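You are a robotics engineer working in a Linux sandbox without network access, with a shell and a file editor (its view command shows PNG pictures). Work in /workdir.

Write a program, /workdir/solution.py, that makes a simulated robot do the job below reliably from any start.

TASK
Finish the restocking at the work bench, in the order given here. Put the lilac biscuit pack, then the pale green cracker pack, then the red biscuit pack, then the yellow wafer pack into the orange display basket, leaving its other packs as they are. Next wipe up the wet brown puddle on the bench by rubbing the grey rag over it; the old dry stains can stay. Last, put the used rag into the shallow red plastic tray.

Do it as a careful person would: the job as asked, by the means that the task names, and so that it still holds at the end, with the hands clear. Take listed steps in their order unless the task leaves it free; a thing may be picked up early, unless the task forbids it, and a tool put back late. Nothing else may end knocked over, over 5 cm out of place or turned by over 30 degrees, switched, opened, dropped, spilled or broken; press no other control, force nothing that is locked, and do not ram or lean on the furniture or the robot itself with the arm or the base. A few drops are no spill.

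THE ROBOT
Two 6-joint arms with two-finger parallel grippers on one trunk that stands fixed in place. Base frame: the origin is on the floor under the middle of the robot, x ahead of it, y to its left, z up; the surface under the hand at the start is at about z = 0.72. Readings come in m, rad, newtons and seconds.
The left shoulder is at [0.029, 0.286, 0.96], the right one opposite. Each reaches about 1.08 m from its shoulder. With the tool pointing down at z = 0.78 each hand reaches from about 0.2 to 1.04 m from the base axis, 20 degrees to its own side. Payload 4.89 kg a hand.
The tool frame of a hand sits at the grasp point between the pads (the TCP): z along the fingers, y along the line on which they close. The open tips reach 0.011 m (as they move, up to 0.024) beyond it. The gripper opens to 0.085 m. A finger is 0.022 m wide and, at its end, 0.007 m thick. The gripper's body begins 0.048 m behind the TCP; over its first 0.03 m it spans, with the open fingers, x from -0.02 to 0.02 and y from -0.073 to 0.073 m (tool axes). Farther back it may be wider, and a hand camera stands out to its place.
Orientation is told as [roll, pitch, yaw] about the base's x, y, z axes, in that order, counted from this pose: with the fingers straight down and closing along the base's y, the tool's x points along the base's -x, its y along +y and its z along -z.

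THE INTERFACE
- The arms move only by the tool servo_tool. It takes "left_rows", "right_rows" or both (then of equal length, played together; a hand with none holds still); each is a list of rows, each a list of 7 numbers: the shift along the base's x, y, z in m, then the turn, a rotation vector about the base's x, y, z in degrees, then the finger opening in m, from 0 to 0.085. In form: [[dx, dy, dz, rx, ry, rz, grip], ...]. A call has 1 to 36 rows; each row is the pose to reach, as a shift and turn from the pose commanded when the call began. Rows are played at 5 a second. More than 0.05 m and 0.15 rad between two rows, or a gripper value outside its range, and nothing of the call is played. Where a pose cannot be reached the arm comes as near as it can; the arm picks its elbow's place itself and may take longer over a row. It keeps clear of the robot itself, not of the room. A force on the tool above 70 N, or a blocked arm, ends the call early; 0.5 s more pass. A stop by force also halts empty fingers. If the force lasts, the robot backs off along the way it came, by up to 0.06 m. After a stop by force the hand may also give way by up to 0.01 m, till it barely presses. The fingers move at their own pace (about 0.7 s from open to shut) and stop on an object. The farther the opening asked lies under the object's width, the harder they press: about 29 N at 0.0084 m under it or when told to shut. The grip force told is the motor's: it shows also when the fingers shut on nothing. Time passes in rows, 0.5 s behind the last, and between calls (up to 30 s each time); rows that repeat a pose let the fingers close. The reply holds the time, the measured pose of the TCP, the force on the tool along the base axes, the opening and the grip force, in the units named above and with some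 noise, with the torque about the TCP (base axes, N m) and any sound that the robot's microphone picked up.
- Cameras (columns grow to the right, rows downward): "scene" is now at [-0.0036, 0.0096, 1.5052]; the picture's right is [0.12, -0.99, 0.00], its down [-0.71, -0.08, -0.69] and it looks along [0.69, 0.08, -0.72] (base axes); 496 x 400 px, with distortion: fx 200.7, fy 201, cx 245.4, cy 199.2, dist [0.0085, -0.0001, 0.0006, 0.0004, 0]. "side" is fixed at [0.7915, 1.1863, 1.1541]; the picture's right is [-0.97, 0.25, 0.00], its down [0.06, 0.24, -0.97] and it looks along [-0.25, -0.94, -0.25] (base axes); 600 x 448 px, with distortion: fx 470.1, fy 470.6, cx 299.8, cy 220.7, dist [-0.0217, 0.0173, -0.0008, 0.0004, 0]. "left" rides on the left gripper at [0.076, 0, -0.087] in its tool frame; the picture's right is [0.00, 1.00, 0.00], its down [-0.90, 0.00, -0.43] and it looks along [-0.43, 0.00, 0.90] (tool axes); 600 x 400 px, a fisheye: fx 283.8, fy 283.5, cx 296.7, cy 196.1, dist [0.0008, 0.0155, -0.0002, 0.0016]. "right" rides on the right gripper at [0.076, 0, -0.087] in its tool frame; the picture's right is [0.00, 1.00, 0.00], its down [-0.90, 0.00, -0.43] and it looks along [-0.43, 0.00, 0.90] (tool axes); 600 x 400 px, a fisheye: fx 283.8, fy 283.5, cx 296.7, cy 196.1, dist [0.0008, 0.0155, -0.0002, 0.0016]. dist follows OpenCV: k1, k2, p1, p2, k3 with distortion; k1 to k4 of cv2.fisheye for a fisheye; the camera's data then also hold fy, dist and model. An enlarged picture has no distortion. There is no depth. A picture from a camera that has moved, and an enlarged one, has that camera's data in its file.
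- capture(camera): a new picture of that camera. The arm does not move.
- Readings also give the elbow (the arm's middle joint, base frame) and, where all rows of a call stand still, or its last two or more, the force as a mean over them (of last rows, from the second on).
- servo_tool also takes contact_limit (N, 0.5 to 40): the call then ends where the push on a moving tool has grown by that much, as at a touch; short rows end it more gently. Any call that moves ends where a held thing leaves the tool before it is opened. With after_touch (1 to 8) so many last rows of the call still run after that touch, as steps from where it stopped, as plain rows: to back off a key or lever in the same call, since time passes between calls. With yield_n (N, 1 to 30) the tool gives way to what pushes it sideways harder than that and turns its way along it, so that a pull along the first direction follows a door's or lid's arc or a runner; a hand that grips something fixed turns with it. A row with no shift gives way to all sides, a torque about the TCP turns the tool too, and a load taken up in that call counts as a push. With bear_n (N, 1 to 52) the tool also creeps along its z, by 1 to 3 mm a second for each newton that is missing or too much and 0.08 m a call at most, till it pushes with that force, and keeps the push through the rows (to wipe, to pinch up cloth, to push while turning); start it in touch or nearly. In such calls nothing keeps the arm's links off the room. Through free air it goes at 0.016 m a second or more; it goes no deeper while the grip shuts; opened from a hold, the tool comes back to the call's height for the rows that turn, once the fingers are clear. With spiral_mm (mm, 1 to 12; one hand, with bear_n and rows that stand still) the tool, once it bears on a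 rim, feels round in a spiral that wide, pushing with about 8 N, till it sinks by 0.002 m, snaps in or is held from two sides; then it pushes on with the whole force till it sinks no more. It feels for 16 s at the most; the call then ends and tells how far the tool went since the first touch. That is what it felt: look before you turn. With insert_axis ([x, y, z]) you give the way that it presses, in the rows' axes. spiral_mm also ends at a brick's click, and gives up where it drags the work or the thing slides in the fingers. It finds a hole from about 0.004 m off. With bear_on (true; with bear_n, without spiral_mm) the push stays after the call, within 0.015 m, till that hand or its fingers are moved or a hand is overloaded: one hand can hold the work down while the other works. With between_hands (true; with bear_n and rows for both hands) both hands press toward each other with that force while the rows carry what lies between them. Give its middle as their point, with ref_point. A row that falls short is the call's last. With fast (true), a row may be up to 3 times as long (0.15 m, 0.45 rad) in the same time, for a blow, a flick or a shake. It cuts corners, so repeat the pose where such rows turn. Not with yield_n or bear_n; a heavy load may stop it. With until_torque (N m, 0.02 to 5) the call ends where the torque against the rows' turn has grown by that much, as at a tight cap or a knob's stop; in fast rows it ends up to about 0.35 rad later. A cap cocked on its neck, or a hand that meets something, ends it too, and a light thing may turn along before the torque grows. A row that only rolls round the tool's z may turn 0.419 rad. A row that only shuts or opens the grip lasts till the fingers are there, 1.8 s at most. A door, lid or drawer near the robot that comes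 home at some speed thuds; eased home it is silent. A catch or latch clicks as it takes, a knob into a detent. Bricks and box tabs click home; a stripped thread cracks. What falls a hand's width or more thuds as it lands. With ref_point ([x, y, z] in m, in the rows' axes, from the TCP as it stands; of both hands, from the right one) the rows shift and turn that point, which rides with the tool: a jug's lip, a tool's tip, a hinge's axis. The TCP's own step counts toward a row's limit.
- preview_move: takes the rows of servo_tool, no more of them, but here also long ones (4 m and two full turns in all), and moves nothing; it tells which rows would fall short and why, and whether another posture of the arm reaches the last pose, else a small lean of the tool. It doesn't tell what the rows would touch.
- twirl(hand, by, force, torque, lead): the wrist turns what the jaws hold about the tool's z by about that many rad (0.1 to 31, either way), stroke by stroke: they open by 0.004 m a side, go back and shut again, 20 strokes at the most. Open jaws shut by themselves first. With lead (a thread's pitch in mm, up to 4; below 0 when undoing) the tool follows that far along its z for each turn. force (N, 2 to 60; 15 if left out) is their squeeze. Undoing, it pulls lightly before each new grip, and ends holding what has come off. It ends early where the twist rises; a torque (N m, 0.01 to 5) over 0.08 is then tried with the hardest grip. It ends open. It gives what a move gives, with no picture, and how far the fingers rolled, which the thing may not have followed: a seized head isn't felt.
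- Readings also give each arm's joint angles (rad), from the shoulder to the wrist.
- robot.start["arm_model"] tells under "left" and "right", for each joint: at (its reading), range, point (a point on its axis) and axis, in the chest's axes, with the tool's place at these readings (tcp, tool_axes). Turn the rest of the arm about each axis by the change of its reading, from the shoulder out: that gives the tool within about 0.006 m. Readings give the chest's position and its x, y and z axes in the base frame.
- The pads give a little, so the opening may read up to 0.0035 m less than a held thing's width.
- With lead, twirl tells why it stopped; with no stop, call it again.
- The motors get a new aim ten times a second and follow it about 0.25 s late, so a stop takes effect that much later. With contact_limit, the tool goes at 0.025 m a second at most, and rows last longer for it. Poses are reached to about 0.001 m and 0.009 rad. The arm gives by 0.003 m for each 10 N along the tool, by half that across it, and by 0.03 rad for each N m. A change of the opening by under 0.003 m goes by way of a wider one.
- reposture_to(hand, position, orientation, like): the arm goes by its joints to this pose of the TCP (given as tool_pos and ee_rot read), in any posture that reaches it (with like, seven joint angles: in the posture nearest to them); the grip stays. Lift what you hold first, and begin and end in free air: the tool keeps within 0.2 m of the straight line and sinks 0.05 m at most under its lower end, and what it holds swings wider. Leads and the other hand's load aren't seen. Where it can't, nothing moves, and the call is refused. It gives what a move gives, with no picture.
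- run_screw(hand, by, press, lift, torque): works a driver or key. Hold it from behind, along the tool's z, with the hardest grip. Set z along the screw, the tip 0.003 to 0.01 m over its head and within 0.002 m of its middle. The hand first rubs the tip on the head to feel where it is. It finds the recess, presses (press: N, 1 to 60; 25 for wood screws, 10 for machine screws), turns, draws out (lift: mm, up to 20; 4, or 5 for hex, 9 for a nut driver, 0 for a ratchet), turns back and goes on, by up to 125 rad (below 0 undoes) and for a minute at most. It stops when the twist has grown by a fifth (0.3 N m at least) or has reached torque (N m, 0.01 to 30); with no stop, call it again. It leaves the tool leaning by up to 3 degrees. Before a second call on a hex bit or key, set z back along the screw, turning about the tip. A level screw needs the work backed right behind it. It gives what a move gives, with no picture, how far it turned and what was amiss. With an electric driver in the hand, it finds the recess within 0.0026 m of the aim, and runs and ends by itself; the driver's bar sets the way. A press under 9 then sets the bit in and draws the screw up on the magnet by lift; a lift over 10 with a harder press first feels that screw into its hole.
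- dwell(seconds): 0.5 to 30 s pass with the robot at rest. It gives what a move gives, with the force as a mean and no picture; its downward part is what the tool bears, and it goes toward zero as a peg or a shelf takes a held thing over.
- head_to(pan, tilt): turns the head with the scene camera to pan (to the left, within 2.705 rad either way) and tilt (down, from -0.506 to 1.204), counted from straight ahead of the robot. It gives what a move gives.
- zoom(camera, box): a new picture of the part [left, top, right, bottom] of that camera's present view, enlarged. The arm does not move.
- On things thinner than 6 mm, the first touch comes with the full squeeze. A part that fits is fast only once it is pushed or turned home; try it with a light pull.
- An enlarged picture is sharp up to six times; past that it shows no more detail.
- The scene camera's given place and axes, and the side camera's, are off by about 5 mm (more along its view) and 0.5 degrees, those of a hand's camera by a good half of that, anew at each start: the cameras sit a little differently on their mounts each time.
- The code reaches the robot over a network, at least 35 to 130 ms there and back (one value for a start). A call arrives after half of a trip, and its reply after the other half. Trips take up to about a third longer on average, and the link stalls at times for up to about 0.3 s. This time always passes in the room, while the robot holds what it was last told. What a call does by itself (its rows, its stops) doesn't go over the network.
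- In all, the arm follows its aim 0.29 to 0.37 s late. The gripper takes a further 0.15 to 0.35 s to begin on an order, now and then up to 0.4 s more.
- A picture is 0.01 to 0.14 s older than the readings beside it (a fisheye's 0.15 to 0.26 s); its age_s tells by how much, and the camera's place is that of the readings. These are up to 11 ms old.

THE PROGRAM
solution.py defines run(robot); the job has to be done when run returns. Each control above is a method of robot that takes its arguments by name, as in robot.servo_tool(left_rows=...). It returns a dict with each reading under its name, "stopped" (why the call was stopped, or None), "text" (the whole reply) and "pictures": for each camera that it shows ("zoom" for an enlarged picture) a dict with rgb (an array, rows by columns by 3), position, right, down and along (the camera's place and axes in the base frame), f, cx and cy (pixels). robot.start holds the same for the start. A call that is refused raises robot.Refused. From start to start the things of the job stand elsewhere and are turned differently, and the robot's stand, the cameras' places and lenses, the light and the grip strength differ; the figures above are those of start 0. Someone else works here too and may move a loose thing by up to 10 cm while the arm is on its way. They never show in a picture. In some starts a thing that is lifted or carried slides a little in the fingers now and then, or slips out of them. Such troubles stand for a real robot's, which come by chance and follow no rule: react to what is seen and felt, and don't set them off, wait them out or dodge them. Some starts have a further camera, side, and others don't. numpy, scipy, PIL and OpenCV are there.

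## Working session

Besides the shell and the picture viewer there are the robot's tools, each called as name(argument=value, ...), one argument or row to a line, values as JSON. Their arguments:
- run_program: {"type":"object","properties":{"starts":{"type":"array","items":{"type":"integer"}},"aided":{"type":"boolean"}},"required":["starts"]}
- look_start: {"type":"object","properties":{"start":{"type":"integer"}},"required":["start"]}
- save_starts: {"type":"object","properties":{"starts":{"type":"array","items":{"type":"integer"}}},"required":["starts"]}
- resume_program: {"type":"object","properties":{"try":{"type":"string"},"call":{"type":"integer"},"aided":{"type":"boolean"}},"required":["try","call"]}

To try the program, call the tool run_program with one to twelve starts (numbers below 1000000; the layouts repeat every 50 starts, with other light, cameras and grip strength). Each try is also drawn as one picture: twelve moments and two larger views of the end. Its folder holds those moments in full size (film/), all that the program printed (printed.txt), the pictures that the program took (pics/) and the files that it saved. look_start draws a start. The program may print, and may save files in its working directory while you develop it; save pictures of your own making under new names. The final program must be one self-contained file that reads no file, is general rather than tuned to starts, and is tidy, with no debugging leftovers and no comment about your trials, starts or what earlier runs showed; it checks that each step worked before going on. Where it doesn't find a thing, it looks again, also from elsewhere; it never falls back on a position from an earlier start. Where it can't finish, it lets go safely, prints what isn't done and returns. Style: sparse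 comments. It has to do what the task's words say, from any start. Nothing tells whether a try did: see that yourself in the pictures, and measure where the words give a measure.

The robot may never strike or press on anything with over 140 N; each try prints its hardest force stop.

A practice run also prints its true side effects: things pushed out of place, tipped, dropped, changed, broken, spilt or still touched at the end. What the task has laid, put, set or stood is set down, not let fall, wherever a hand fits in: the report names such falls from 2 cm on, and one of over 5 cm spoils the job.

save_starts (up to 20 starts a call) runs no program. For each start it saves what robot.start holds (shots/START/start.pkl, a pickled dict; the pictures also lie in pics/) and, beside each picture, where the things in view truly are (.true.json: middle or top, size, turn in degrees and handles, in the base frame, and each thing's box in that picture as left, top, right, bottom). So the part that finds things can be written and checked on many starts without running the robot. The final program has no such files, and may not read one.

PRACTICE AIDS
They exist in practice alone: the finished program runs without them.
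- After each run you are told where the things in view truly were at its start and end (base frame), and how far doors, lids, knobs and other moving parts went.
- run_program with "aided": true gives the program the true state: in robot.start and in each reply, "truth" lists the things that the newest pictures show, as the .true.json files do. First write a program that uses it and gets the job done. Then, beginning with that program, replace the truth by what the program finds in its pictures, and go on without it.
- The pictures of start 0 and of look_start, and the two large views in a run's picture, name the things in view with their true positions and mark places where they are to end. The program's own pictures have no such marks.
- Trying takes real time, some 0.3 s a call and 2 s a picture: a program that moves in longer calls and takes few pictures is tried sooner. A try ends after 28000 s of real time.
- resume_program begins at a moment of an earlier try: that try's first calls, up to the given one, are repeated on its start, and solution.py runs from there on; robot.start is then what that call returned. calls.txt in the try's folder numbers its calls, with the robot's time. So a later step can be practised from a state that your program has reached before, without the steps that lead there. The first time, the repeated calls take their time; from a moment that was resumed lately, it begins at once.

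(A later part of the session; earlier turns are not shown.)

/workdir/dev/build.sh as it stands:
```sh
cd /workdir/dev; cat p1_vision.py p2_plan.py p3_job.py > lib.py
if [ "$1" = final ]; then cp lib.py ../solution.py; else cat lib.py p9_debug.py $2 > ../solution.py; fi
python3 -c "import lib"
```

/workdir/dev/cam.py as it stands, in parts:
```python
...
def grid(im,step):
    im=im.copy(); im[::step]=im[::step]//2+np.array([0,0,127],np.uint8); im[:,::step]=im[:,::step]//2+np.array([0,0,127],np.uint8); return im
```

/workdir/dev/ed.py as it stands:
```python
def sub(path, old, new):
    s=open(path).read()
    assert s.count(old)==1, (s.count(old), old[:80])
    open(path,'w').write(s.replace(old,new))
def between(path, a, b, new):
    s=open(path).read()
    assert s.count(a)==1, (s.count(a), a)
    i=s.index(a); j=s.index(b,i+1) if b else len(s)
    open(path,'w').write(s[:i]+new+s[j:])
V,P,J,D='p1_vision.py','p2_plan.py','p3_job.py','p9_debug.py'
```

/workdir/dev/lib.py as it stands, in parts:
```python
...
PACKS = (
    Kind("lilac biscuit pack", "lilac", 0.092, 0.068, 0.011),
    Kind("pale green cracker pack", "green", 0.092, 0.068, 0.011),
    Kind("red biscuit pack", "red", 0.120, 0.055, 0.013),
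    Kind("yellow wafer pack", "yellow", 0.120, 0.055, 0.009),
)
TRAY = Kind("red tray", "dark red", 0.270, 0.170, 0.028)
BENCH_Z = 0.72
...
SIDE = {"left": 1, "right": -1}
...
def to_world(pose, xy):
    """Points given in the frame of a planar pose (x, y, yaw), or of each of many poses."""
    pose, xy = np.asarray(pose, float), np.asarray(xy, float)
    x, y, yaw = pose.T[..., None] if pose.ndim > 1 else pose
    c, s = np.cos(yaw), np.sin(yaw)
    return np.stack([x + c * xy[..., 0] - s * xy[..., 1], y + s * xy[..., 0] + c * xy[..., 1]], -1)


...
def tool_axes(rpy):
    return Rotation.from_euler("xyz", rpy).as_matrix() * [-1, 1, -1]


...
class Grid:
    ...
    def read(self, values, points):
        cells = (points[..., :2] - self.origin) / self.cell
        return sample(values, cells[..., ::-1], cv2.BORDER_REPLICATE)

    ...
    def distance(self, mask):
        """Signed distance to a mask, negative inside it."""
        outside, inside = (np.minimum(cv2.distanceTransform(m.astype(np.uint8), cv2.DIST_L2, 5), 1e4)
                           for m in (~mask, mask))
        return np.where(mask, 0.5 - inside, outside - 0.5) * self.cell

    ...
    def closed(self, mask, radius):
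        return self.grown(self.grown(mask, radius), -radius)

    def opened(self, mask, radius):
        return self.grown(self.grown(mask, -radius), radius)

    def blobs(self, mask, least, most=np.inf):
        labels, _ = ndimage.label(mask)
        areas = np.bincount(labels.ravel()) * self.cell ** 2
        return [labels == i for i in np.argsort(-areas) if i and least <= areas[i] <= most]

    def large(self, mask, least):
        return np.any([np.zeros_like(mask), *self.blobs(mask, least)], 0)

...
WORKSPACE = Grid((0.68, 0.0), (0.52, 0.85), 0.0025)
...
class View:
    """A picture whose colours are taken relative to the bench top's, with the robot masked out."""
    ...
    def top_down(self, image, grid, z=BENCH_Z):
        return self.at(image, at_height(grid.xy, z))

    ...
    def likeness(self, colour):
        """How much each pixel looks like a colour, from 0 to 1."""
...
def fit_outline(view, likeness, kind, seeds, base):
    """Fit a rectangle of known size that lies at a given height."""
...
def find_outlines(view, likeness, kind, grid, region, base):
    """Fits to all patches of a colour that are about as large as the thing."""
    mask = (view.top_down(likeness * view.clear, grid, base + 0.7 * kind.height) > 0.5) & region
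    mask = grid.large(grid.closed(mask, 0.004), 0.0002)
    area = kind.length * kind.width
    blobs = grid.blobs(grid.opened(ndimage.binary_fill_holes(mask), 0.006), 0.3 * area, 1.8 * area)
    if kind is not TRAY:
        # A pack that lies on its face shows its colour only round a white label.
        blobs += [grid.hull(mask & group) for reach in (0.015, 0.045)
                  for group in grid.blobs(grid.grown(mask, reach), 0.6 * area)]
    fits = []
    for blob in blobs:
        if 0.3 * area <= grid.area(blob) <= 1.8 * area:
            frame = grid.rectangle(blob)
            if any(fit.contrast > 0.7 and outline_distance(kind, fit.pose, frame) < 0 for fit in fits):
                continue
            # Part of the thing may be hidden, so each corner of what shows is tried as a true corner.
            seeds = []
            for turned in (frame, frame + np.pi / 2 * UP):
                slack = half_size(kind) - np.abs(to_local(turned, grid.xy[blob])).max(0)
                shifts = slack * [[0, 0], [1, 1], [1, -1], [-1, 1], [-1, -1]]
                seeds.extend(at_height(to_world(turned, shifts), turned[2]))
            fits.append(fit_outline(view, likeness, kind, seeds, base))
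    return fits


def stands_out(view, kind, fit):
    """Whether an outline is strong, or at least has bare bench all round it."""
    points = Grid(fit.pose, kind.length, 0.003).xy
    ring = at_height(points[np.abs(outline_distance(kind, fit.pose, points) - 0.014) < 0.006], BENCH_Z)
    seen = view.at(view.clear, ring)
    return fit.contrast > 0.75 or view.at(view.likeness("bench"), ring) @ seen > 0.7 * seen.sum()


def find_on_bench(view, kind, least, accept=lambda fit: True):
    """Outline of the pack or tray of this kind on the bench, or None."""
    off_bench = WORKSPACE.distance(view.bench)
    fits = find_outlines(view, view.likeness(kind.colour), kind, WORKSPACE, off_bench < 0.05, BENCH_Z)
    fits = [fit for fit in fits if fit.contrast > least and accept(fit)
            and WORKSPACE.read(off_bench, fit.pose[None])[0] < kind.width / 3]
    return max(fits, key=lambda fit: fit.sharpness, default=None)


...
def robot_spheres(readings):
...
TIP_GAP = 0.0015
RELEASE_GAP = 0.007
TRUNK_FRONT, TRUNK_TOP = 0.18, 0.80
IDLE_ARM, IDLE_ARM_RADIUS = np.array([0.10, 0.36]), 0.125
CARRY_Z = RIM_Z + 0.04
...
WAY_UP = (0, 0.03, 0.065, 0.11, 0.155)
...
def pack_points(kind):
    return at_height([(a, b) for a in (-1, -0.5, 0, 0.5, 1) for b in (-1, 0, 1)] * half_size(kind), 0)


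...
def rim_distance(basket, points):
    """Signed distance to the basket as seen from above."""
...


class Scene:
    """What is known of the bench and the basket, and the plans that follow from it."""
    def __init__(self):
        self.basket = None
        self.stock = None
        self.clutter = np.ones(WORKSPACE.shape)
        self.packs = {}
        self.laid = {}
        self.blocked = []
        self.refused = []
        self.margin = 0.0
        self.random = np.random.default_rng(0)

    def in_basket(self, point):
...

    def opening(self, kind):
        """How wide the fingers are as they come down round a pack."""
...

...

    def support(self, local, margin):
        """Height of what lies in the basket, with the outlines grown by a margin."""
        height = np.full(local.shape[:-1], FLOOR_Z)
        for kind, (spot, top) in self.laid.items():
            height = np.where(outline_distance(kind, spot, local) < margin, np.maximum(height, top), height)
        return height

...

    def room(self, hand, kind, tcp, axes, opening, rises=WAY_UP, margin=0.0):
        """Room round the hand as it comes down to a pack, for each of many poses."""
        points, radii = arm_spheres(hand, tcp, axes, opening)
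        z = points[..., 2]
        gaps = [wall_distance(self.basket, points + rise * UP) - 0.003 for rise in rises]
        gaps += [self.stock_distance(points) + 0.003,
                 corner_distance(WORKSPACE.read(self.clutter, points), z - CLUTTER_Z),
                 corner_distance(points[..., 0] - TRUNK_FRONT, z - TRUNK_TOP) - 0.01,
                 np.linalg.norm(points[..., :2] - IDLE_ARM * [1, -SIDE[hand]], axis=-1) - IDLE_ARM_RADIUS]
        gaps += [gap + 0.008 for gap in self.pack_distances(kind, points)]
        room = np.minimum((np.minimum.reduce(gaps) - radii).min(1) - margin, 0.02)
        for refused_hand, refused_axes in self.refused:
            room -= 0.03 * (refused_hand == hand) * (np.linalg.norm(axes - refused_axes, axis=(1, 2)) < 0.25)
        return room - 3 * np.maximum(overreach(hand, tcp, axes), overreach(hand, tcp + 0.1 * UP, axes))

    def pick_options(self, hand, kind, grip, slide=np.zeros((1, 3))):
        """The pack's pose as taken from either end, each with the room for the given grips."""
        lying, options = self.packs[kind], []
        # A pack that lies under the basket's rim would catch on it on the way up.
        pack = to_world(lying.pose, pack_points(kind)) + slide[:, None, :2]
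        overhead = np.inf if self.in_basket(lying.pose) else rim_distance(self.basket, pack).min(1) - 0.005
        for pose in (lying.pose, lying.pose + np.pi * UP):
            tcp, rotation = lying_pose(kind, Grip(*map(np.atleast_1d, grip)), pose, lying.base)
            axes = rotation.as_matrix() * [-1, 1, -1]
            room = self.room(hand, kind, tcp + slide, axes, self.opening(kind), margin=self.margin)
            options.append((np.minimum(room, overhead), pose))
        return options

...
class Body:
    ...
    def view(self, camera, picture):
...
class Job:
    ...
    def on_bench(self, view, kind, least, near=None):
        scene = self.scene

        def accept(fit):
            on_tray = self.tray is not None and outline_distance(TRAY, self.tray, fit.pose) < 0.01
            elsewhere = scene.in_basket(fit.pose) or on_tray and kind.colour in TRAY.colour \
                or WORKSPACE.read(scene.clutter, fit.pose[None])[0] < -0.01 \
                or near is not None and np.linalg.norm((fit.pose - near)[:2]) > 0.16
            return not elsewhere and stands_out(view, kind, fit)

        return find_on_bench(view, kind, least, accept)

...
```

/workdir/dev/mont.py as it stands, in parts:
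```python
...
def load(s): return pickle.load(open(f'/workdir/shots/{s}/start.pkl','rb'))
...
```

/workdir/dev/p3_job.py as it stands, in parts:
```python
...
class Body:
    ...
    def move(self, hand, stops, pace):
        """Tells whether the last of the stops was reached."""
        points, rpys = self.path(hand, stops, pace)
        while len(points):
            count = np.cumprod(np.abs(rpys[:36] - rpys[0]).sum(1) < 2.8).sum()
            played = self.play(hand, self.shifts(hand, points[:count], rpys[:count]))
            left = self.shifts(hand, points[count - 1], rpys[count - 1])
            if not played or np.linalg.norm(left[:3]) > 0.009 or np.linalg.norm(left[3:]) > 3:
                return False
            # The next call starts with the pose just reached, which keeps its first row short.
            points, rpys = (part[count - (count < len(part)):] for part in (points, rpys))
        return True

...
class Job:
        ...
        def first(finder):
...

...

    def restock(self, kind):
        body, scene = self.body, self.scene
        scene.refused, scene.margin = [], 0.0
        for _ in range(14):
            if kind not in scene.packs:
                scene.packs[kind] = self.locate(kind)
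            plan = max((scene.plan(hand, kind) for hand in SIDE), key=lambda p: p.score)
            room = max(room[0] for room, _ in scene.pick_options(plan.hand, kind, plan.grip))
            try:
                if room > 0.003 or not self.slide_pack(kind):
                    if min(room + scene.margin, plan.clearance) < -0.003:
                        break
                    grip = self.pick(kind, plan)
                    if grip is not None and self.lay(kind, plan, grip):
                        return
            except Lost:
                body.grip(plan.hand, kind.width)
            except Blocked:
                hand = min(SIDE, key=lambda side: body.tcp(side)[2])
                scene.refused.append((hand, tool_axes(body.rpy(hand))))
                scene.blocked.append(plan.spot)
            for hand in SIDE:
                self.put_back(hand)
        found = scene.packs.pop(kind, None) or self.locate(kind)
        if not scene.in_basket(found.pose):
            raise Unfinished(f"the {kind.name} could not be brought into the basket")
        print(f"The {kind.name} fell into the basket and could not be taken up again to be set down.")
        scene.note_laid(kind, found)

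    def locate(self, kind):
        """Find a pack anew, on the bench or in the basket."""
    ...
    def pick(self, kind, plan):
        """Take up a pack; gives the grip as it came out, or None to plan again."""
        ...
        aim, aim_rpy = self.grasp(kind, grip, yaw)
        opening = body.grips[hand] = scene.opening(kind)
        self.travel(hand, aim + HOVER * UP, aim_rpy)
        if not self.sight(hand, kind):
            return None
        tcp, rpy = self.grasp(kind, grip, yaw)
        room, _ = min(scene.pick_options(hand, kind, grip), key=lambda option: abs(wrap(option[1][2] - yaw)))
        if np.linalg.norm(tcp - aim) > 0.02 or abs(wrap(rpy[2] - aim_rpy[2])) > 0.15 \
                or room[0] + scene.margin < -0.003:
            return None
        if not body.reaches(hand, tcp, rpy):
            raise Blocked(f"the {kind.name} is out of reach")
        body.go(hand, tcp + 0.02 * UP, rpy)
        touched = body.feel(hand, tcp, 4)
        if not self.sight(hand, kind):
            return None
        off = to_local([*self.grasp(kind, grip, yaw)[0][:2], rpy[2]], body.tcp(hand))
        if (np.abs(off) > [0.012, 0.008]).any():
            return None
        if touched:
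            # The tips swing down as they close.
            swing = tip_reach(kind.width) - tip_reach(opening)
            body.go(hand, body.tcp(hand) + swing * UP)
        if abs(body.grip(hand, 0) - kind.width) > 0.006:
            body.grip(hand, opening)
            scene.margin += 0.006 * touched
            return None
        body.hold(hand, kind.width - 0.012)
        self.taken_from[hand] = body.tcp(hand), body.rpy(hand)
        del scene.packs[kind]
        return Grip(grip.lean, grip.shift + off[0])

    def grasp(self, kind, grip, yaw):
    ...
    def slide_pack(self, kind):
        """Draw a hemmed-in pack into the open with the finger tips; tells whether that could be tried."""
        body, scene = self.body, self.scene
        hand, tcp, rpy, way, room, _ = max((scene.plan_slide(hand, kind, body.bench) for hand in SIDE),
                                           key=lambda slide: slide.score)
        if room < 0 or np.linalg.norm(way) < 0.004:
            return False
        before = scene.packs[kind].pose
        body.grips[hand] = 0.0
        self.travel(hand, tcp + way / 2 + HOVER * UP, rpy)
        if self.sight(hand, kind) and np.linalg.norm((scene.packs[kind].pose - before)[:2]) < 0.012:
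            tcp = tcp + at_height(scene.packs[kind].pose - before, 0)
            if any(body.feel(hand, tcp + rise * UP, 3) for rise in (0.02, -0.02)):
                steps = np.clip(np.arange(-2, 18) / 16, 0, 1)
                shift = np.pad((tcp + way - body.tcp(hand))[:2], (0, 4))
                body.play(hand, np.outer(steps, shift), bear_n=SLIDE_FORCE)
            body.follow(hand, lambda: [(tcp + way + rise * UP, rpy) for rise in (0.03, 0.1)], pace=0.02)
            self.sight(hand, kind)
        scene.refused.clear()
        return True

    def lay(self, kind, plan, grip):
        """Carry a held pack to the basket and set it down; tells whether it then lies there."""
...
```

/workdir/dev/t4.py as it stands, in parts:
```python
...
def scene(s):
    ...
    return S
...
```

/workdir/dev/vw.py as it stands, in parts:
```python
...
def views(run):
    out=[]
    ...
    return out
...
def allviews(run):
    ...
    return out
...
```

View /tmp/v.png

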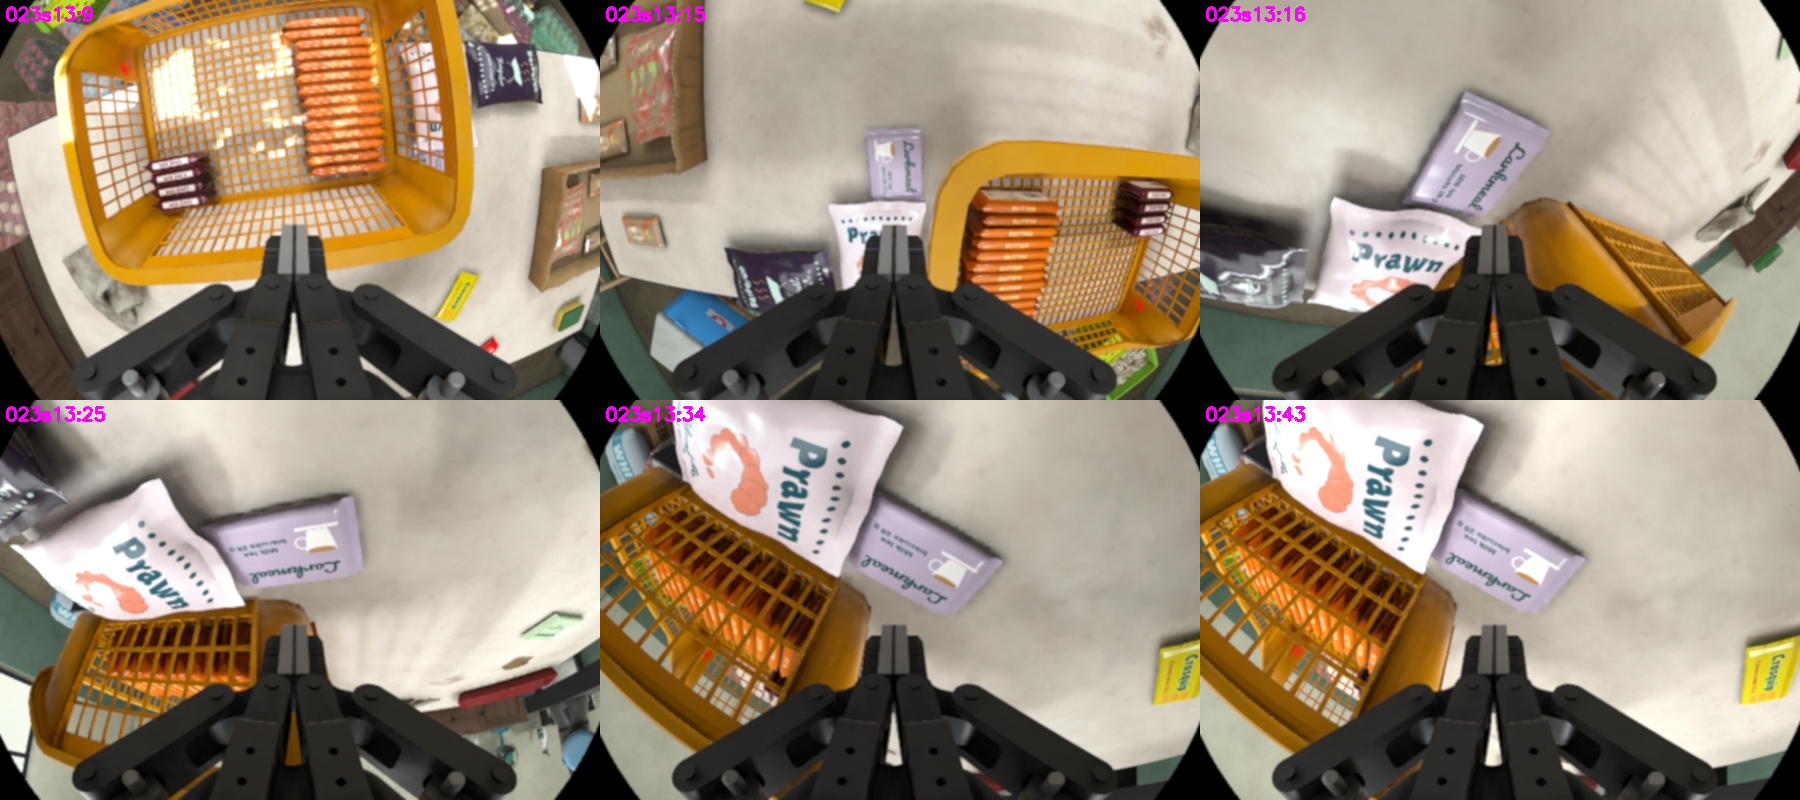

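```bash
cd /workdir/dev; cat vw.py; python3 - <<'E'
from vw import *
import pickle
raw=pickle.load(open('../runs/023_start13/views.pkl','rb'))
wh={}
ims=[]
for i,(p,r,c) in enumerate(raw[:45]):
    if i>1 and i not in (14,16,25,34): continue
    v=View(dict(p),robot_spheres(r),wh.get(c)); wh.setdefault(c,v.white)
    if i>1:
        l=v.likeness('lilac'); ims.append((l*255).astype(np.uint8))
        off=WORKSPACE.distance(v.bench)
        print(i,[(f.pose.round(3),round(float(f.contrast),2)) for f in find_outlines(v,l,PACKS[0],WORKSPACE,off<0.05,BENCH_Z)], fit_outline(v,l,PACKS[0],[[0.867,-0.338,0.05]],BENCH_Z))
        m=(l>0.5); print('  hue',np.percentile(v.hue[m],[5,25,50,75,95]).round(0),'sat',np.percentile(v.sat[m],[5,25,50,75,95]).round(2))
cv2.imwrite('/tmp/v.png',np.vstack([np.hstack(ims[:2]),np.hstack(ims[2:])]))
E
```

```text
import sys,pickle,numpy as np,cv2
from lib import *
from PIL import Image
def views(run):
    out=[]
    for p,r,c in pickle.load(open(f'/workdir/runs/{run}/views.pkl','rb')): out.append((p,r,c))
    return out
def mk(v):
    p,r,c=v; return View(dict(p),robot_spheres(r))
def allviews(run):
    V=views(run); W={}; out=[]; bench=False
    for n,(p,r,c) in enumerate(V):
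        v=View(dict(p),robot_spheres(r),W.get(c),bench); W.setdefault(c,v.white); v.r=r; v.cam=c; out.append(v)
        if n==4: bench=WORKSPACE.hull(np.any([x.bare for x in out],0))
    return out
def sheet(ims,names,path,cols=3,w=600):
    o=[]
    for im,n in zip(ims,names):
        im=np.ascontiguousarray(im); h=int(w*2/3)
        s=min(w/im.shape[1],h/im.shape[0]); im=cv2.resize(im,None,fx=s,fy=s,interpolation=cv2.INTER_AREA if s<1 else cv2.INTER_CUBIC)
        t=np.zeros((h,w,3),np.uint8); t[:im.shape[0],:im.shape[1]]=im[:h,:w]
        cv2.putText(t,str(n),(5,20),0,0.6,(255,0,255),2); o.append(t)
    while len(o)%cols: o.append(o[0]*0)
    Image.fromarray(np.vstack([np.hstack(o[i:i+cols]) for i in range(0,len(o),cols)])).save(path)
if __name__=='__main__':
    V=views(sys.argv[1]); ns=[int(a) for a in sys.argv[2:]] or range(len(V))
    sheet([V[n][0]['rgb'] for n in ns],ns,'/tmp/v.png',cols=min(len(ns),3 if len(ns)<10 else 5),w=600 if len(ns)<10 else 380)
14 [(array([ 0.865, -0.338,  3.188]), 0.59), (array([ 0.865, -0.338,  3.206]), 0.59), (array([ 1.109, -0.754,  1.562]), 0.24), (array([ 0.865, -0.338,  3.206]), 0.59)] Outline(pose=array([ 0.86450059, -0.338     ,  0.064355  ]), base=0.72, contrast=np.float32(0.5914832), sharpness=1.478116750717163)
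  hue [212. 219. 222. 245. 255.] sat [0.08 0.09 0.12 0.15 0.19]
16 [(array([ 1.065, -0.445,  0.714]), 0.42)] Outline(pose=array([ 0.86623809, -0.33754438,  0.0511745 ]), base=0.72, contrast=np.float32(0.9349652), sharpness=2.5444118976593018)
  hue [215. 229. 244. 252. 260.] sat [0.08 0.1  0.14 0.16 0.18]
25 [] Outline(pose=array([ 0.86745562, -0.33655747,  0.067545  ]), base=0.72, contrast=np.float32(0.88588125), sharpness=2.2354490756988525)
  hue [215. 236. 248. 252. 261.] sat [0.08 0.09 0.15 0.16 0.19]
34 [(array([ 0.858, -0.349,  1.628]), 0.44)] Outline(pose=array([ 0.86945503, -0.33719253,  0.0757355 ]), base=0.72, contrast=np.float32(0.8108568), sharpness=2.118786573410034)
  hue [214. 235. 248. 253. 262.] sat [0.08 0.09 0.11 0.16 0.19]
```

View /tmp/v.png

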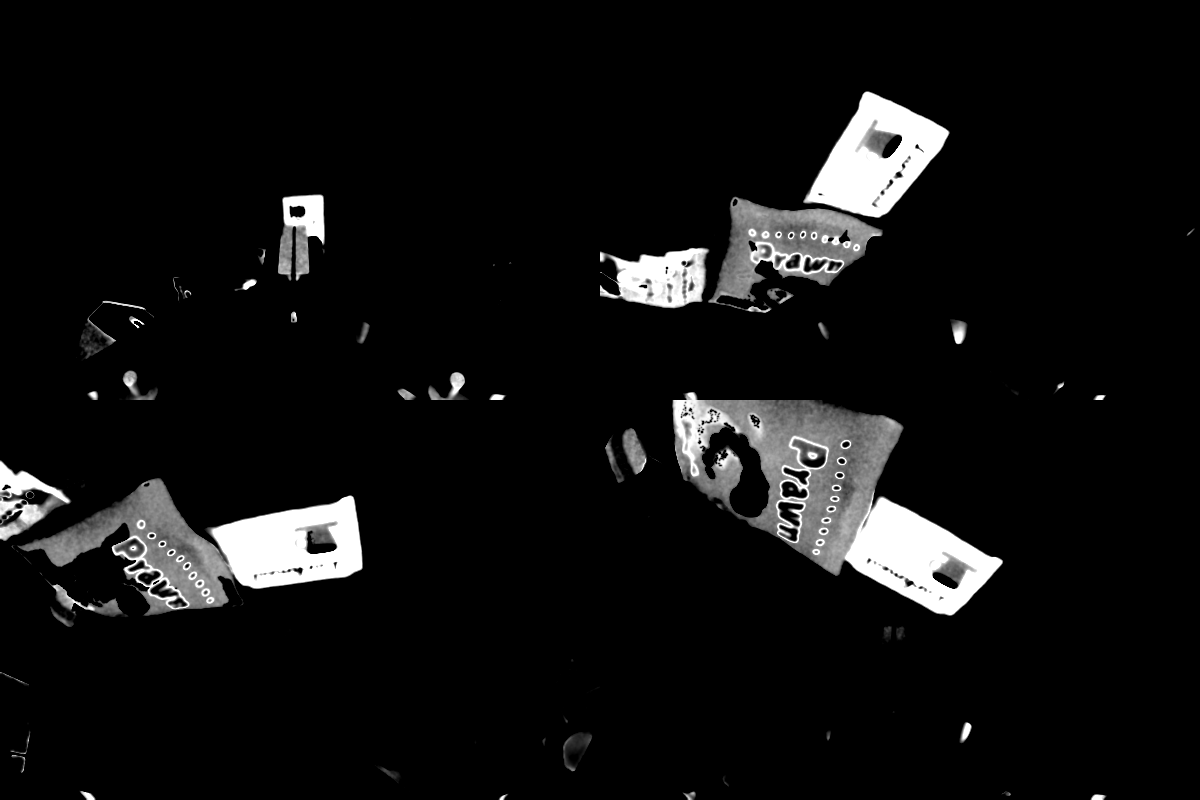

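```bash
cd /workdir/dev; python3 - <<'E'
from ed import *
between(V,"    mask = (view.top_down(likeness * view.clear, grid, base + 0.7 * kind.height) > 0.5) & region","    if kind is not TRAY:\n        # A pack",'''    image = view.top_down(likeness * view.clear, grid, base + 0.7 * kind.height) * region
    mask, strict = (grid.large(grid.closed(image > level, 0.004), 0.0002) for level in (0.5, 0.9))
    area = kind.length * kind.width
    blobs = [blob for patches in (mask, strict)
             for blob in grid.blobs(grid.opened(ndimage.binary_fill_holes(patches), 0.006), 0.3 * area)]
''')
sub(V,'''    def blobs(self, mask, least, most=np.inf):''','''    def blobs(self, mask, least):''') if False else None
between(V,"def find_on_bench(","    fits = [fit for fit in fits if fit.contrast > least",'''def find_on_bench(view, kind, least, accept=lambda fit: True, last_pose=None):
    """Outline of the pack or tray of this kind on the bench, or None."""
    off_bench, likeness = WORKSPACE.distance(view.bench), view.likeness(kind.colour)
    fits = find_outlines(view, likeness, kind, WORKSPACE, off_bench < 0.05, BENCH_Z)
    if last_pose is not None:
        fits.append(fit_outline(view, likeness, kind, [last_pose], BENCH_Z))
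''')
sub(J,"return find_on_bench(view, kind, least, accept)","return find_on_bench(view, kind, least, accept, near)")
E
sh build.sh; cat t1.py t2.py t3.py | head -80; cat tr.py
```

```text
from p1_vision import *
from mont import load,save,tile
from tr import truth
import time,sys
np.set_printoptions(precision=1,suppress=True,linewidth=200)
N=['tea biscuit pack','cracker pack','cream biscuit pack','wafer pack','red tray']
E={0:[],1:[],'scene':[]};offs=[];ims=[];miss={}
for s in range(40):
    d=load(s);T=truth(s);views=[];found=set(); rag=np.array(T['dust rag']['centre'][:2]); out=[]
    for c in ('scene','left','right'):
        v=View(dict(d['pictures'][c]),robot_spheres(d)); views.append(v)
        for cal in ([0,1] if c!='scene' else ['scene']):
            if cal==1:
                ax=tool_axes(d[c+'_ee_rot']); o,q=mount_error(v,np.array(d[c+'_tool_pos']),ax,d[c+'_gripper_width']); offs.append([*o*1000,q*100]); v.picture['position']=v.picture['position']+ax@o
            for k,n in zip(PACKS+(TRAY,),N):
                p=find_rectangle(v,k)
                if p is None: continue
                t=T[n]; e=np.array([*(p[:2]-(t.get('centre') or t['top'])[:2])*1000,np.degrees(wrap(p[2]-np.radians(t['yaw']),np.pi))])
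                if np.abs(e).max()>30: print('BAD',s,c,n,p*100,e)
                else: E[cal].append(e); found.add(n)
        pu=find_puddle(v); r=find_rag(v)
        out.append(('-' if pu is None else '%d'%(1000*np.linalg.norm(pu.mean(0)-rag-[-0.2345,-0.248])))+'/'+('-' if r is None else '%d,%d'%tuple(1000*(r[1][:2]-rag))))
        if s<2: ims.append((d['pictures'][c]['rgb']*np.where(v.clear[...,None],1,[1,0.3,1])+np.where(v.clear[...,None],0,[0,60,0])).astype(np.uint8))
    t0=time.time(); b=find_basket(views); t=T.get('orange display basket',{'top':rag+[0.284,-0.369],'yaw':90})
    print(s,set(N)-found or '',*out,None if b is None else np.array([*(b[:2]-t['top'][:2])*1000,np.degrees(wrap(b[2]-np.radians(t['yaw'])))]).round())
for k,e in E.items(): print(k,len(e),np.mean(e,0),np.std(e,0),np.abs(e).max(0))
print(np.mean(offs,0),np.std(offs,0),np.min(offs,0),np.max(offs,0),time.time()-t0)
save('/tmp/m.png',tile(ims[:3],3))
import p1_vision as V
from p1_vision import *
from mont import *
from cam import plane
from tr import truth
np.set_printoptions(precision=1,suppress=True,linewidth=200)
N=['tea biscuit pack','cracker pack','cream biscuit pack','wafer pack']
X=[]
for s in range(40):
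    d=load(s);T=truth(s)
    for c in ('left','right'):
        v=View(dict(d['pictures'][c]),robot_spheres(d)); ax=tool_axes(d[c+'_ee_rot']); tcp=np.array(d[c+'_tool_pos'])
        o,q=mount_error(v,tcp,ax,d[c+'_gripper_width']); p0=v.picture['position'].copy()
        for k,n in zip(PACKS,N):
            t=T[n]; ce=np.array(t['centre']); uv=project(v.picture,ce)
            if abs(uv[0]-297)>130 or not 45<uv[1]<200: continue
            row=[]
            for cal in (0,1):
                v.picture['position']=p0+cal*ax@o
                p,q=fit_outline(v,v.likeness(k.colour),k,[*ce[:2],np.radians(t['yaw'])],BENCH_Z+0.6*k.height); row+=list((p[:2]-ce[:2])*1000)
            X.append(row+[q*100])
print(len(X),np.mean(X,0),np.std(X,0),np.min(X,0),np.max(X,0))
# rim overlay
ims=[]
for s in (1,17,34):
    L=pickle.load(open(f'../runs/007_start{s}/log.pkl','rb')); t=pickle.load(open(f'../runs/007_start{s}/T.pkl','rb'))['orange display basket']; d=load(s)
    pose=[*t['top'][:2],np.radians(t['yaw'])]
    for i,c in ((1,'left'),(2,'right')):
        v=View(dict(d['pictures'][c]),robot_spheres(d)); ax=tool_axes(d[c+'_ee_rot']); o,q=mount_error(v,np.array(d[c+'_tool_pos']),ax,d[c+'_gripper_width'])
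        C=lambda p:np.array([p['right'],p['down'],p['along']]).T
        pic=dict(L[i]); pic['position']=pic['position']+C(pic)@C(v.picture).T@ax@o
        e,n,z=rim_outline(); im=pic['rgb'].copy()
        for uv in project(pic,at_height(to_world(pose,e),z)): cv2.circle(im,(int(uv[0]*16),int(uv[1]*16)),20,(0,0,255),-1,cv2.LINE_AA,4)
        ims.append(im); b,q=refine_basket(View(pic,[]),pose); print(s,c,(b-pose)*[1000,1000,57.3],round(q,2))
save('/tmp/m.png',tile(ims,3))
import p1_vision as V
from p1_vision import *
from mont import *
from cam import plane
np.set_printoptions(precision=1,suppress=True,linewidth=200)
D=[]
for s in (1,2,17,29,34):
    L=pickle.load(open(f'../runs/007_start{s}/log.pkl','rb')); t=pickle.load(open(f'../runs/007_start{s}/T.pkl','rb'))['orange display basket']; d=load(s)
    pose=np.array([*t['top'][:2],np.radians(t['yaw'])])
    for i,c in ((1,'left'),(2,'right')):
        v=View(dict(d['pictures'][c]),robot_spheres(d)); ax=tool_axes(d[c+'_ee_rot']); o,q=mount_error(v,np.array(d[c+'_tool_pos']),ax,d[c+'_gripper_width'])
        C=lambda p:np.array([p['right'],p['down'],p['along']]).T
        pic=dict(L[i]); A=C(pic)@C(v.picture).T@ax; tcp=pic['position']-A@[0.0764,0,-0.0865]; pic['position']=pic['position']+A@o
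        ce,r=arm_spheres(c,tcp[None],A[None],0.085,True)
        w=View(pic,np.column_stack([ce[0],r*1.1+0.002])); D.append((w,w.likeness('orange'),pose))
def sc(sel,pts):
    e,n,z=pts; tot=0
import json,glob
def truth(s):
    T={}
    for f in glob.glob(f'/workdir/shots/{s}/pics/*.true.json'):
        for t in json.load(open(f))['things']:
            T[t['name']]=t
    return T
```

```bash
cd /workdir/dev; cat > t12.py <<'E'
from vw import *
import types,sys
old=types.ModuleType('old'); exec(open('lib.py').read().replace('for patches in (mask, strict)','for patches in (mask,)'),old.__dict__)
n=0
for run in sys.argv[1:]:
    b,_,cl=pickle.load(open(f'../runs/{run}/scene.pkl','rb')); S=Scene(); S.basket=b; cl=WORKSPACE.distance(cl)
    for i,v in enumerate(allviews(run)):
        for k in PACKS+(TRAY,):
            acc=(lambda f:True) if k is TRAY else (lambda f: not S.in_basket(f.pose) and WORKSPACE.read(cl,f.pose[None])[0]>-0.01 and stands_out(v,k,f))
            a=find_on_bench(v,k,0.45,acc); c=old.find_on_bench(v,old.TRAY if k is TRAY else k,0.45,acc); n+=1
            if (a is None)!=(c is None) or a is not None and np.linalg.norm((a.pose-c.pose)[:2])>0.004:
                print(run,i,k.colour,'new',a and (a.pose.round(3),round(float(a.contrast),2)),'old',c and (c.pose.round(3),round(float(c.contrast),2)),flush=True)
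print(n)
E
(OMP_NUM_THREADS=1 timeout 560 python3 t12.py 020_start34 020_start35 020_start36 020_start37 021_start88 021_start10 > /tmp/a.txt &) ; OMP_NUM_THREADS=1 timeout 560 python3 t12.py 020_start39 020_start51 020_start52 020_start60 020_start67 020_start69 020_start78 > /tmp/b.txt; sleep 10; cat /tmp/a.txt /tmp/b.txt
```

```text
020_start34 7 green new (array([ 0.463, -0.262,  3.307]), 0.45) old (array([ 0.446, -0.264,  3.231]), 0.48)
1160
020_start60 0 dark red new (array([0.389, 0.442, 0.727]), 0.67) old (array([0.393, 0.444, 0.798]), 0.56)
1265
```

```bash
cd /workdir/dev; python3 - <<'E'
from ed import *
sub(P,"rises=WAY_UP, margin=0.0):","rises=WAY_UP):")
sub(P,"- radii).min(1) - margin, 0.02)","- radii).min(1), 0.02)")
sub(P,"        self.refused = []\n        self.margin = 0.0\n","        self.refused, self.rim_gap = [], RIM_GAP\n")
sub(P,"RELEASE_GAP = 0.007\n","RELEASE_GAP = 0.007\nRIM_GAP = 0.005\n")
sub(P,"rim_distance(self.basket, pack).min(1) - 0.005","rim_distance(self.basket, pack).min(1) - self.rim_gap")
sub(P,"self.opening(kind), margin=self.margin)","self.opening(kind))")
sub(P,'''    def support(self, local, margin):''','''    def note_obstruction(self, kind, hand, rpy):
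        """The fingers did not get down round a pack: the next plan differs, or draws it into the open first."""
        self.refused.append((hand, tool_axes(rpy)))
        self.rim_gap = rim_distance(self.basket, to_world(self.packs[kind].pose, pack_points(kind))).min() + 0.02

    def forget_obstructions(self):
        self.refused, self.rim_gap = [], RIM_GAP

    def support(self, local, margin):''')
between(J,"    def restock(self, kind):","            except Lost:\n                body.grip(plan.hand, kind.width)",'''    def restock(self, kind):
        body, scene = self.body, self.scene
        for _ in range(16):
            if kind not in scene.packs:
                scene.packs[kind] = self.locate(kind)
            plan = max((scene.plan(hand, kind) for hand in SIDE), key=lambda p: p.score)
            room = max(room[0] for room, _ in scene.pick_options(plan.hand, kind, plan.grip))
            try:
                if room < 0.003 and self.slide_pack(kind):
                    scene.forget_obstructions()
                elif min(room, plan.clearance) > -0.003:
                    grip = self.pick(kind, plan)
                    if grip is not None and self.lay(kind, plan, grip):
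                        return
                elif scene.refused:
                    scene.forget_obstructions()
                else:
                    break
''')
sub(J,"                or room[0] + scene.margin < -0.003:\n","XXX\n")
sub(J,"> 0.15 \\\nXXX\n","> 0.15 or room[0] < -0.003:\n")
sub(J,"            scene.margin += 0.006 * touched\n","            if touched:\n                scene.note_obstruction(kind, hand, rpy)\n")
sub(J,"        del scene.packs[kind]\n","        del scene.packs[kind]\n        scene.forget_obstructions()\n")
sub(J,"        scene.refused.clear()\n        return True","        return True")
E
sh build.sh; sed -n '/def restock/,/def grasp/p' p3_job.py
```

```text
    def restock(self, kind):
        body, scene = self.body, self.scene
        for _ in range(16):
            if kind not in scene.packs:
                scene.packs[kind] = self.locate(kind)
            plan = max((scene.plan(hand, kind) for hand in SIDE), key=lambda p: p.score)
            room = max(room[0] for room, _ in scene.pick_options(plan.hand, kind, plan.grip))
            try:
                if room < 0.003 and self.slide_pack(kind):
                    scene.forget_obstructions()
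                elif min(room, plan.clearance) > -0.003:
                    grip = self.pick(kind, plan)
                    if grip is not None and self.lay(kind, plan, grip):
                        return
                elif scene.refused:
                    scene.forget_obstructions()
                else:
                    break
            except Lost:
                body.grip(plan.hand, kind.width)
            except Blocked:
                hand = min(SIDE, key=lambda side: body.tcp(side)[2])
                scene.refused.append((hand, tool_axes(body.rpy(hand))))
                scene.blocked.append(plan.spot)
            for hand in SIDE:
                self.put_back(hand)
        found = scene.packs.pop(kind, None) or self.locate(kind)
        if not scene.in_basket(found.pose):
            raise Unfinished(f"the {kind.name} could not be brought into the basket")
        print(f"The {kind.name} fell into the basket and could not be taken up again to be set down.")
        scene.note_laid(kind, found)

    def locate(self, kind):
        """Find a pack anew, on the bench or in the basket."""
        scene = self.scene
        into_basket = self.basket_views((nearer_hand(scene.basket),))
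        for count, view in enumerate(self.more_views()):
            found = self.on_bench(view, kind, 0.45)
            if found is not None and found.contrast < 0.75:
                closer = self.look_at(nearer_hand(found.pose), found.pose, TRAVEL_Z)
                found = self.on_bench(closer, kind, 0.68 if count < 3 else 0.5, found.pose)
            if found is None and count % 2 == 0:
                view = next(into_basket, None)
                found = view and find_in_basket(view, kind, scene.basket)
            if found is not None:
                return found
        raise Unfinished(f"the {kind.name} was not found")

    def pick(self, kind, plan):
        """Take up a pack; gives the grip as it came out, or None to plan again."""
        body, scene, hand, grip = self.body, self.scene, plan.hand, plan.grip
        roll = posture(hand, plan.place, tool_axes(plan.rpy)).roll

        def ease(option):
            room, pose = option
            tcp, rpy = self.grasp(kind, grip, pose[2])
            return room[0] - 0.001 * abs(posture(hand, tcp, tool_axes(rpy)).roll - roll)

        yaw = max(scene.pick_options(hand, kind, grip), key=ease)[1][2]
        aim, aim_rpy = self.grasp(kind, grip, yaw)
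        opening = body.grips[hand] = scene.opening(kind)
        self.travel(hand, aim + HOVER * UP, aim_rpy)
        if not self.sight(hand, kind):
            return None
        tcp, rpy = self.grasp(kind, grip, yaw)
        room, _ = min(scene.pick_options(hand, kind, grip), key=lambda option: abs(wrap(option[1][2] - yaw)))
        if np.linalg.norm(tcp - aim) > 0.02 or abs(wrap(rpy[2] - aim_rpy[2])) > 0.15 or room[0] < -0.003:
            return None
        if not body.reaches(hand, tcp, rpy):
            raise Blocked(f"the {kind.name} is out of reach")
        body.go(hand, tcp + 0.02 * UP, rpy)
        touched = body.feel(hand, tcp, 4)
        if not self.sight(hand, kind):
            return None
        off = to_local([*self.grasp(kind, grip, yaw)[0][:2], rpy[2]], body.tcp(hand))
        if (np.abs(off) > [0.012, 0.008]).any():
            return None
        if touched:
            # The tips swing down as they close.
            swing = tip_reach(kind.width) - tip_reach(opening)
            body.go(hand, body.tcp(hand) + swing * UP)
        if abs(body.grip(hand, 0) - kind.width) > 0.006:
            body.grip(hand, opening)
            if touched:
                scene.note_obstruction(kind, hand, rpy)
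            return None
        body.hold(hand, kind.width - 0.012)
        self.taken_from[hand] = body.tcp(hand), body.rpy(hand)
        del scene.packs[kind]
        scene.forget_obstructions()
        return Grip(grip.lean, grip.shift + off[0])

    def grasp(self, kind, grip, yaw):
```

```bash
cd /workdir/dev; python3 - <<'E'
from ed import *
sub(J,'''        body, scene = self.body, self.scene
        for _ in range(16):''','''        body, scene, dead_ends = self.body, self.scene, 0
        for _ in range(16):''')
sub(J,'''                elif scene.refused:
                    scene.forget_obstructions()
''','''                elif dead_ends < 2:
                    dead_ends += 1
                    scene.forget_obstructions()
                    del scene.packs[kind]
''')
E
sh build.sh x x_wall.py
```

```text
(no output)
```

run_program(
  starts=[13,67,56,21],
  aided=true,
)

```text
start 13: the program ran to its end; ended at 521 s after 188 calls; force stops 0; side effects: none; picture: runs/024_start13/film.png
truly, at the start (base frame, m): tea biscuit pack middle [0.651, -0.188, 0.725], turned 71.0 degrees; orange display basket top [1.01, -0.082, 0.726], turned 90.0 degrees; cracker pack middle [0.532, -0.14, 0.725], turned -19.0 degrees; cream biscuit pack middle [0.399, -0.499, 0.727], turned 124.0 degrees; wafer pack middle [0.609, -0.403, 0.725], turned 153.0 degrees; dust rag middle [0.726, 0.287, 0.733], its own corners [[0.728, 0.264, 0.723], [0.596, 0.293, 0.723], [0.79, 0.42, 0.724], [0.815, 0.187, 0.725]], 62% lying open; red tray top [0.415, 0.247, 0.724], turned 26.0 degrees
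truly, at the end (base frame, m): tea biscuit pack middle [0.955, -0.05, 0.731], turned -88.0 degrees; cracker pack middle [0.957, -0.055, 0.742], turned -133.0 degrees; cream biscuit pack middle [0.96, -0.053, 0.754], turned -139.0 degrees; wafer pack middle [0.959, -0.054, 0.765], turned 31.0 degrees; dust rag middle [0.726, 0.287, 0.733], its own corners [[0.728, 0.264, 0.723], [0.596, 0.293, 0.723], [0.79, 0.42, 0.724], [0.815, 0.187, 0.725]], 62% lying open; red tray top [0.415, 0.247, 0.724], turned 26.0 degrees; sponge middle [0.42, -0.82, 0.736]; crisp bag middle [0.725, -0.69, 0.745], turned 94.0 degrees

start 67: the program ran to its end; ended at 655 s after 188 calls; force stops 0; side effects: none; picture: runs/024_start67/film.png
truly, at the start (base frame, m): tea biscuit pack middle [0.747, -0.278, 0.725], turned -154.0 degrees; orange display basket top [0.924, 0.012, 0.726], turned 2.0 degrees; cracker pack middle [0.446, -0.215, 0.725], turned 36.0 degrees; cream biscuit pack middle [0.388, -0.395, 0.727], turned 129.0 degrees; wafer pack middle [0.762, -0.424, 0.725], turned 119.0 degrees; dust rag middle [0.726, 0.337, 0.733], its own corners [[0.728, 0.314, 0.723], [0.596, 0.343, 0.723], [0.79, 0.47, 0.724], [0.815, 0.237, 0.725]], 62% lying open; red tray top [0.417, 0.353, 0.724], turned -153.0 degrees
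truly, at the end (base frame, m): tea biscuit pack middle [0.972, -0.039, 0.731], turned -150.0 degrees; orange display basket top [0.924, 0.012, 0.726], turned 2.0 degrees; cracker pack middle [0.948, 0.071, 0.731], turned -178.0 degrees; cream biscuit pack middle [0.972, -0.038, 0.743], turned -178.0 degrees; wafer pack middle [0.959, 0.068, 0.741], turned 135.0 degrees; dust rag middle [0.726, 0.337, 0.733], its own corners [[0.728, 0.314, 0.723], [0.596, 0.343, 0.723], [0.79, 0.47, 0.724], [0.815, 0.237, 0.725]], 62% lying open; red tray top [0.417, 0.353, 0.724], turned -153.0 degrees; sponge middle [0.42, -0.77, 0.736]; plastic tray middle [0.417, 0.353, 0.734], turned -153.0 degrees; crisp bag middle [0.725, -0.64, 0.745], turned 94.0 degrees; cardboard tray middle [0.726, -0.715, 0.759], turned 90.0 degrees

start 56: the program ran to its end; ended at 1006 s after 394 calls; force stops 0; side effects: none; picture: runs/024_start56/film.png
truly, at the start (base frame, m): tea biscuit pack middle [0.573, 0.002, 0.725], turned -154.0 degrees; orange display basket top [1.01, 0.018, 0.726], turned 90.0 degrees; cracker pack middle [0.546, -0.279, 0.725], turned -108.0 degrees; cream biscuit pack middle [0.348, -0.381, 0.727], turned -156.0 degrees; wafer pack middle [0.796, -0.349, 0.725], turned 165.0 degrees; dust rag middle [0.726, 0.387, 0.733], its own corners [[0.728, 0.364, 0.723], [0.596, 0.393, 0.723], [0.79, 0.52, 0.724], [0.815, 0.287, 0.725]], 62% lying open; red tray top [0.413, 0.506, 0.724], turned 11.0 degrees
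truly, at the end (base frame, m): tea biscuit pack middle [0.967, 0.044, 0.731], turned 113.0 degrees; orange display basket top [1.01, 0.018, 0.726], turned 90.0 degrees; cracker pack middle [0.959, 0.046, 0.742], turned 109.0 degrees; cream biscuit pack middle [0.957, 0.046, 0.754], turned -170.0 degrees; wafer pack middle [1.039, 0.136, 0.73], turned -169.0 degrees; dust rag middle [0.726, 0.387, 0.733], its own corners [[0.728, 0.364, 0.723], [0.596, 0.393, 0.723], [0.79, 0.52, 0.724], [0.815, 0.287, 0.725]], 62% lying open; red tray top [0.413, 0.506, 0.724], turned 11.0 degrees; plastic tray middle [0.413, 0.506, 0.734], turned 11.0 degrees; sponge middle [0.42, -0.72, 0.736]; crisp bag middle [0.725, -0.59, 0.745], turned 94.0 degrees; cake bar middle [0.65, -0.75, 0.733], turned 96.0 degrees; cardboard tray middle [0.726, -0.665, 0.759], turned 90.0 degrees

start 21: the program ran to its end; ended at 703 s after 211 calls; force stops 0; side effects: none; picture: runs/024_start21/film.png
truly, at the start (base frame, m): tea biscuit pack middle [0.639, -0.026, 0.725], turned 128.0 degrees; orange display basket top [1.01, -0.032, 0.726], turned 90.0 degrees; cracker pack middle [0.354, -0.345, 0.725], turned 170.0 degrees; cream biscuit pack middle [0.358, -0.195, 0.727], turned -47.0 degrees; wafer pack middle [0.71, -0.302, 0.725], turned -123.0 degrees; dust rag middle [0.726, 0.337, 0.733], its own corners [[0.728, 0.314, 0.723], [0.596, 0.342, 0.723], [0.79, 0.469, 0.724], [0.815, 0.236, 0.725]], 62% lying open; red tray top [0.474, 0.293, 0.724], turned 94.0 degrees
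truly, at the end (base frame, m): tea biscuit pack middle [0.964, -0.011, 0.731], turned -90.0 degrees; orange display basket top [1.01, -0.032, 0.726], turned 90.0 degrees; cracker pack middle [0.965, -0.004, 0.742], turned 110.0 degrees; cream biscuit pack middle [0.962, -0.001, 0.754], turned 34.0 degrees; wafer pack middle [0.964, -0.003, 0.765], turned 31.0 degrees; dust rag middle [0.726, 0.337, 0.733], its own corners [[0.728, 0.314, 0.723], [0.596, 0.342, 0.723], [0.79, 0.469, 0.724], [0.815, 0.236, 0.725]], 62% lying open; red tray top [0.474, 0.293, 0.724], turned 94.0 degrees; sponge middle [0.42, -0.77, 0.736]; crisp bag middle [0.725, -0.64, 0.745], turned 94.0 degrees; plastic tray middle [0.474, 0.293, 0.734], turned 94.0 degrees; cardboard tray middle [0.726, -0.715, 0.759], turned 90.0 degrees; cake bar middle [0.65, -0.8, 0.733], turned 96.0 degrees
```

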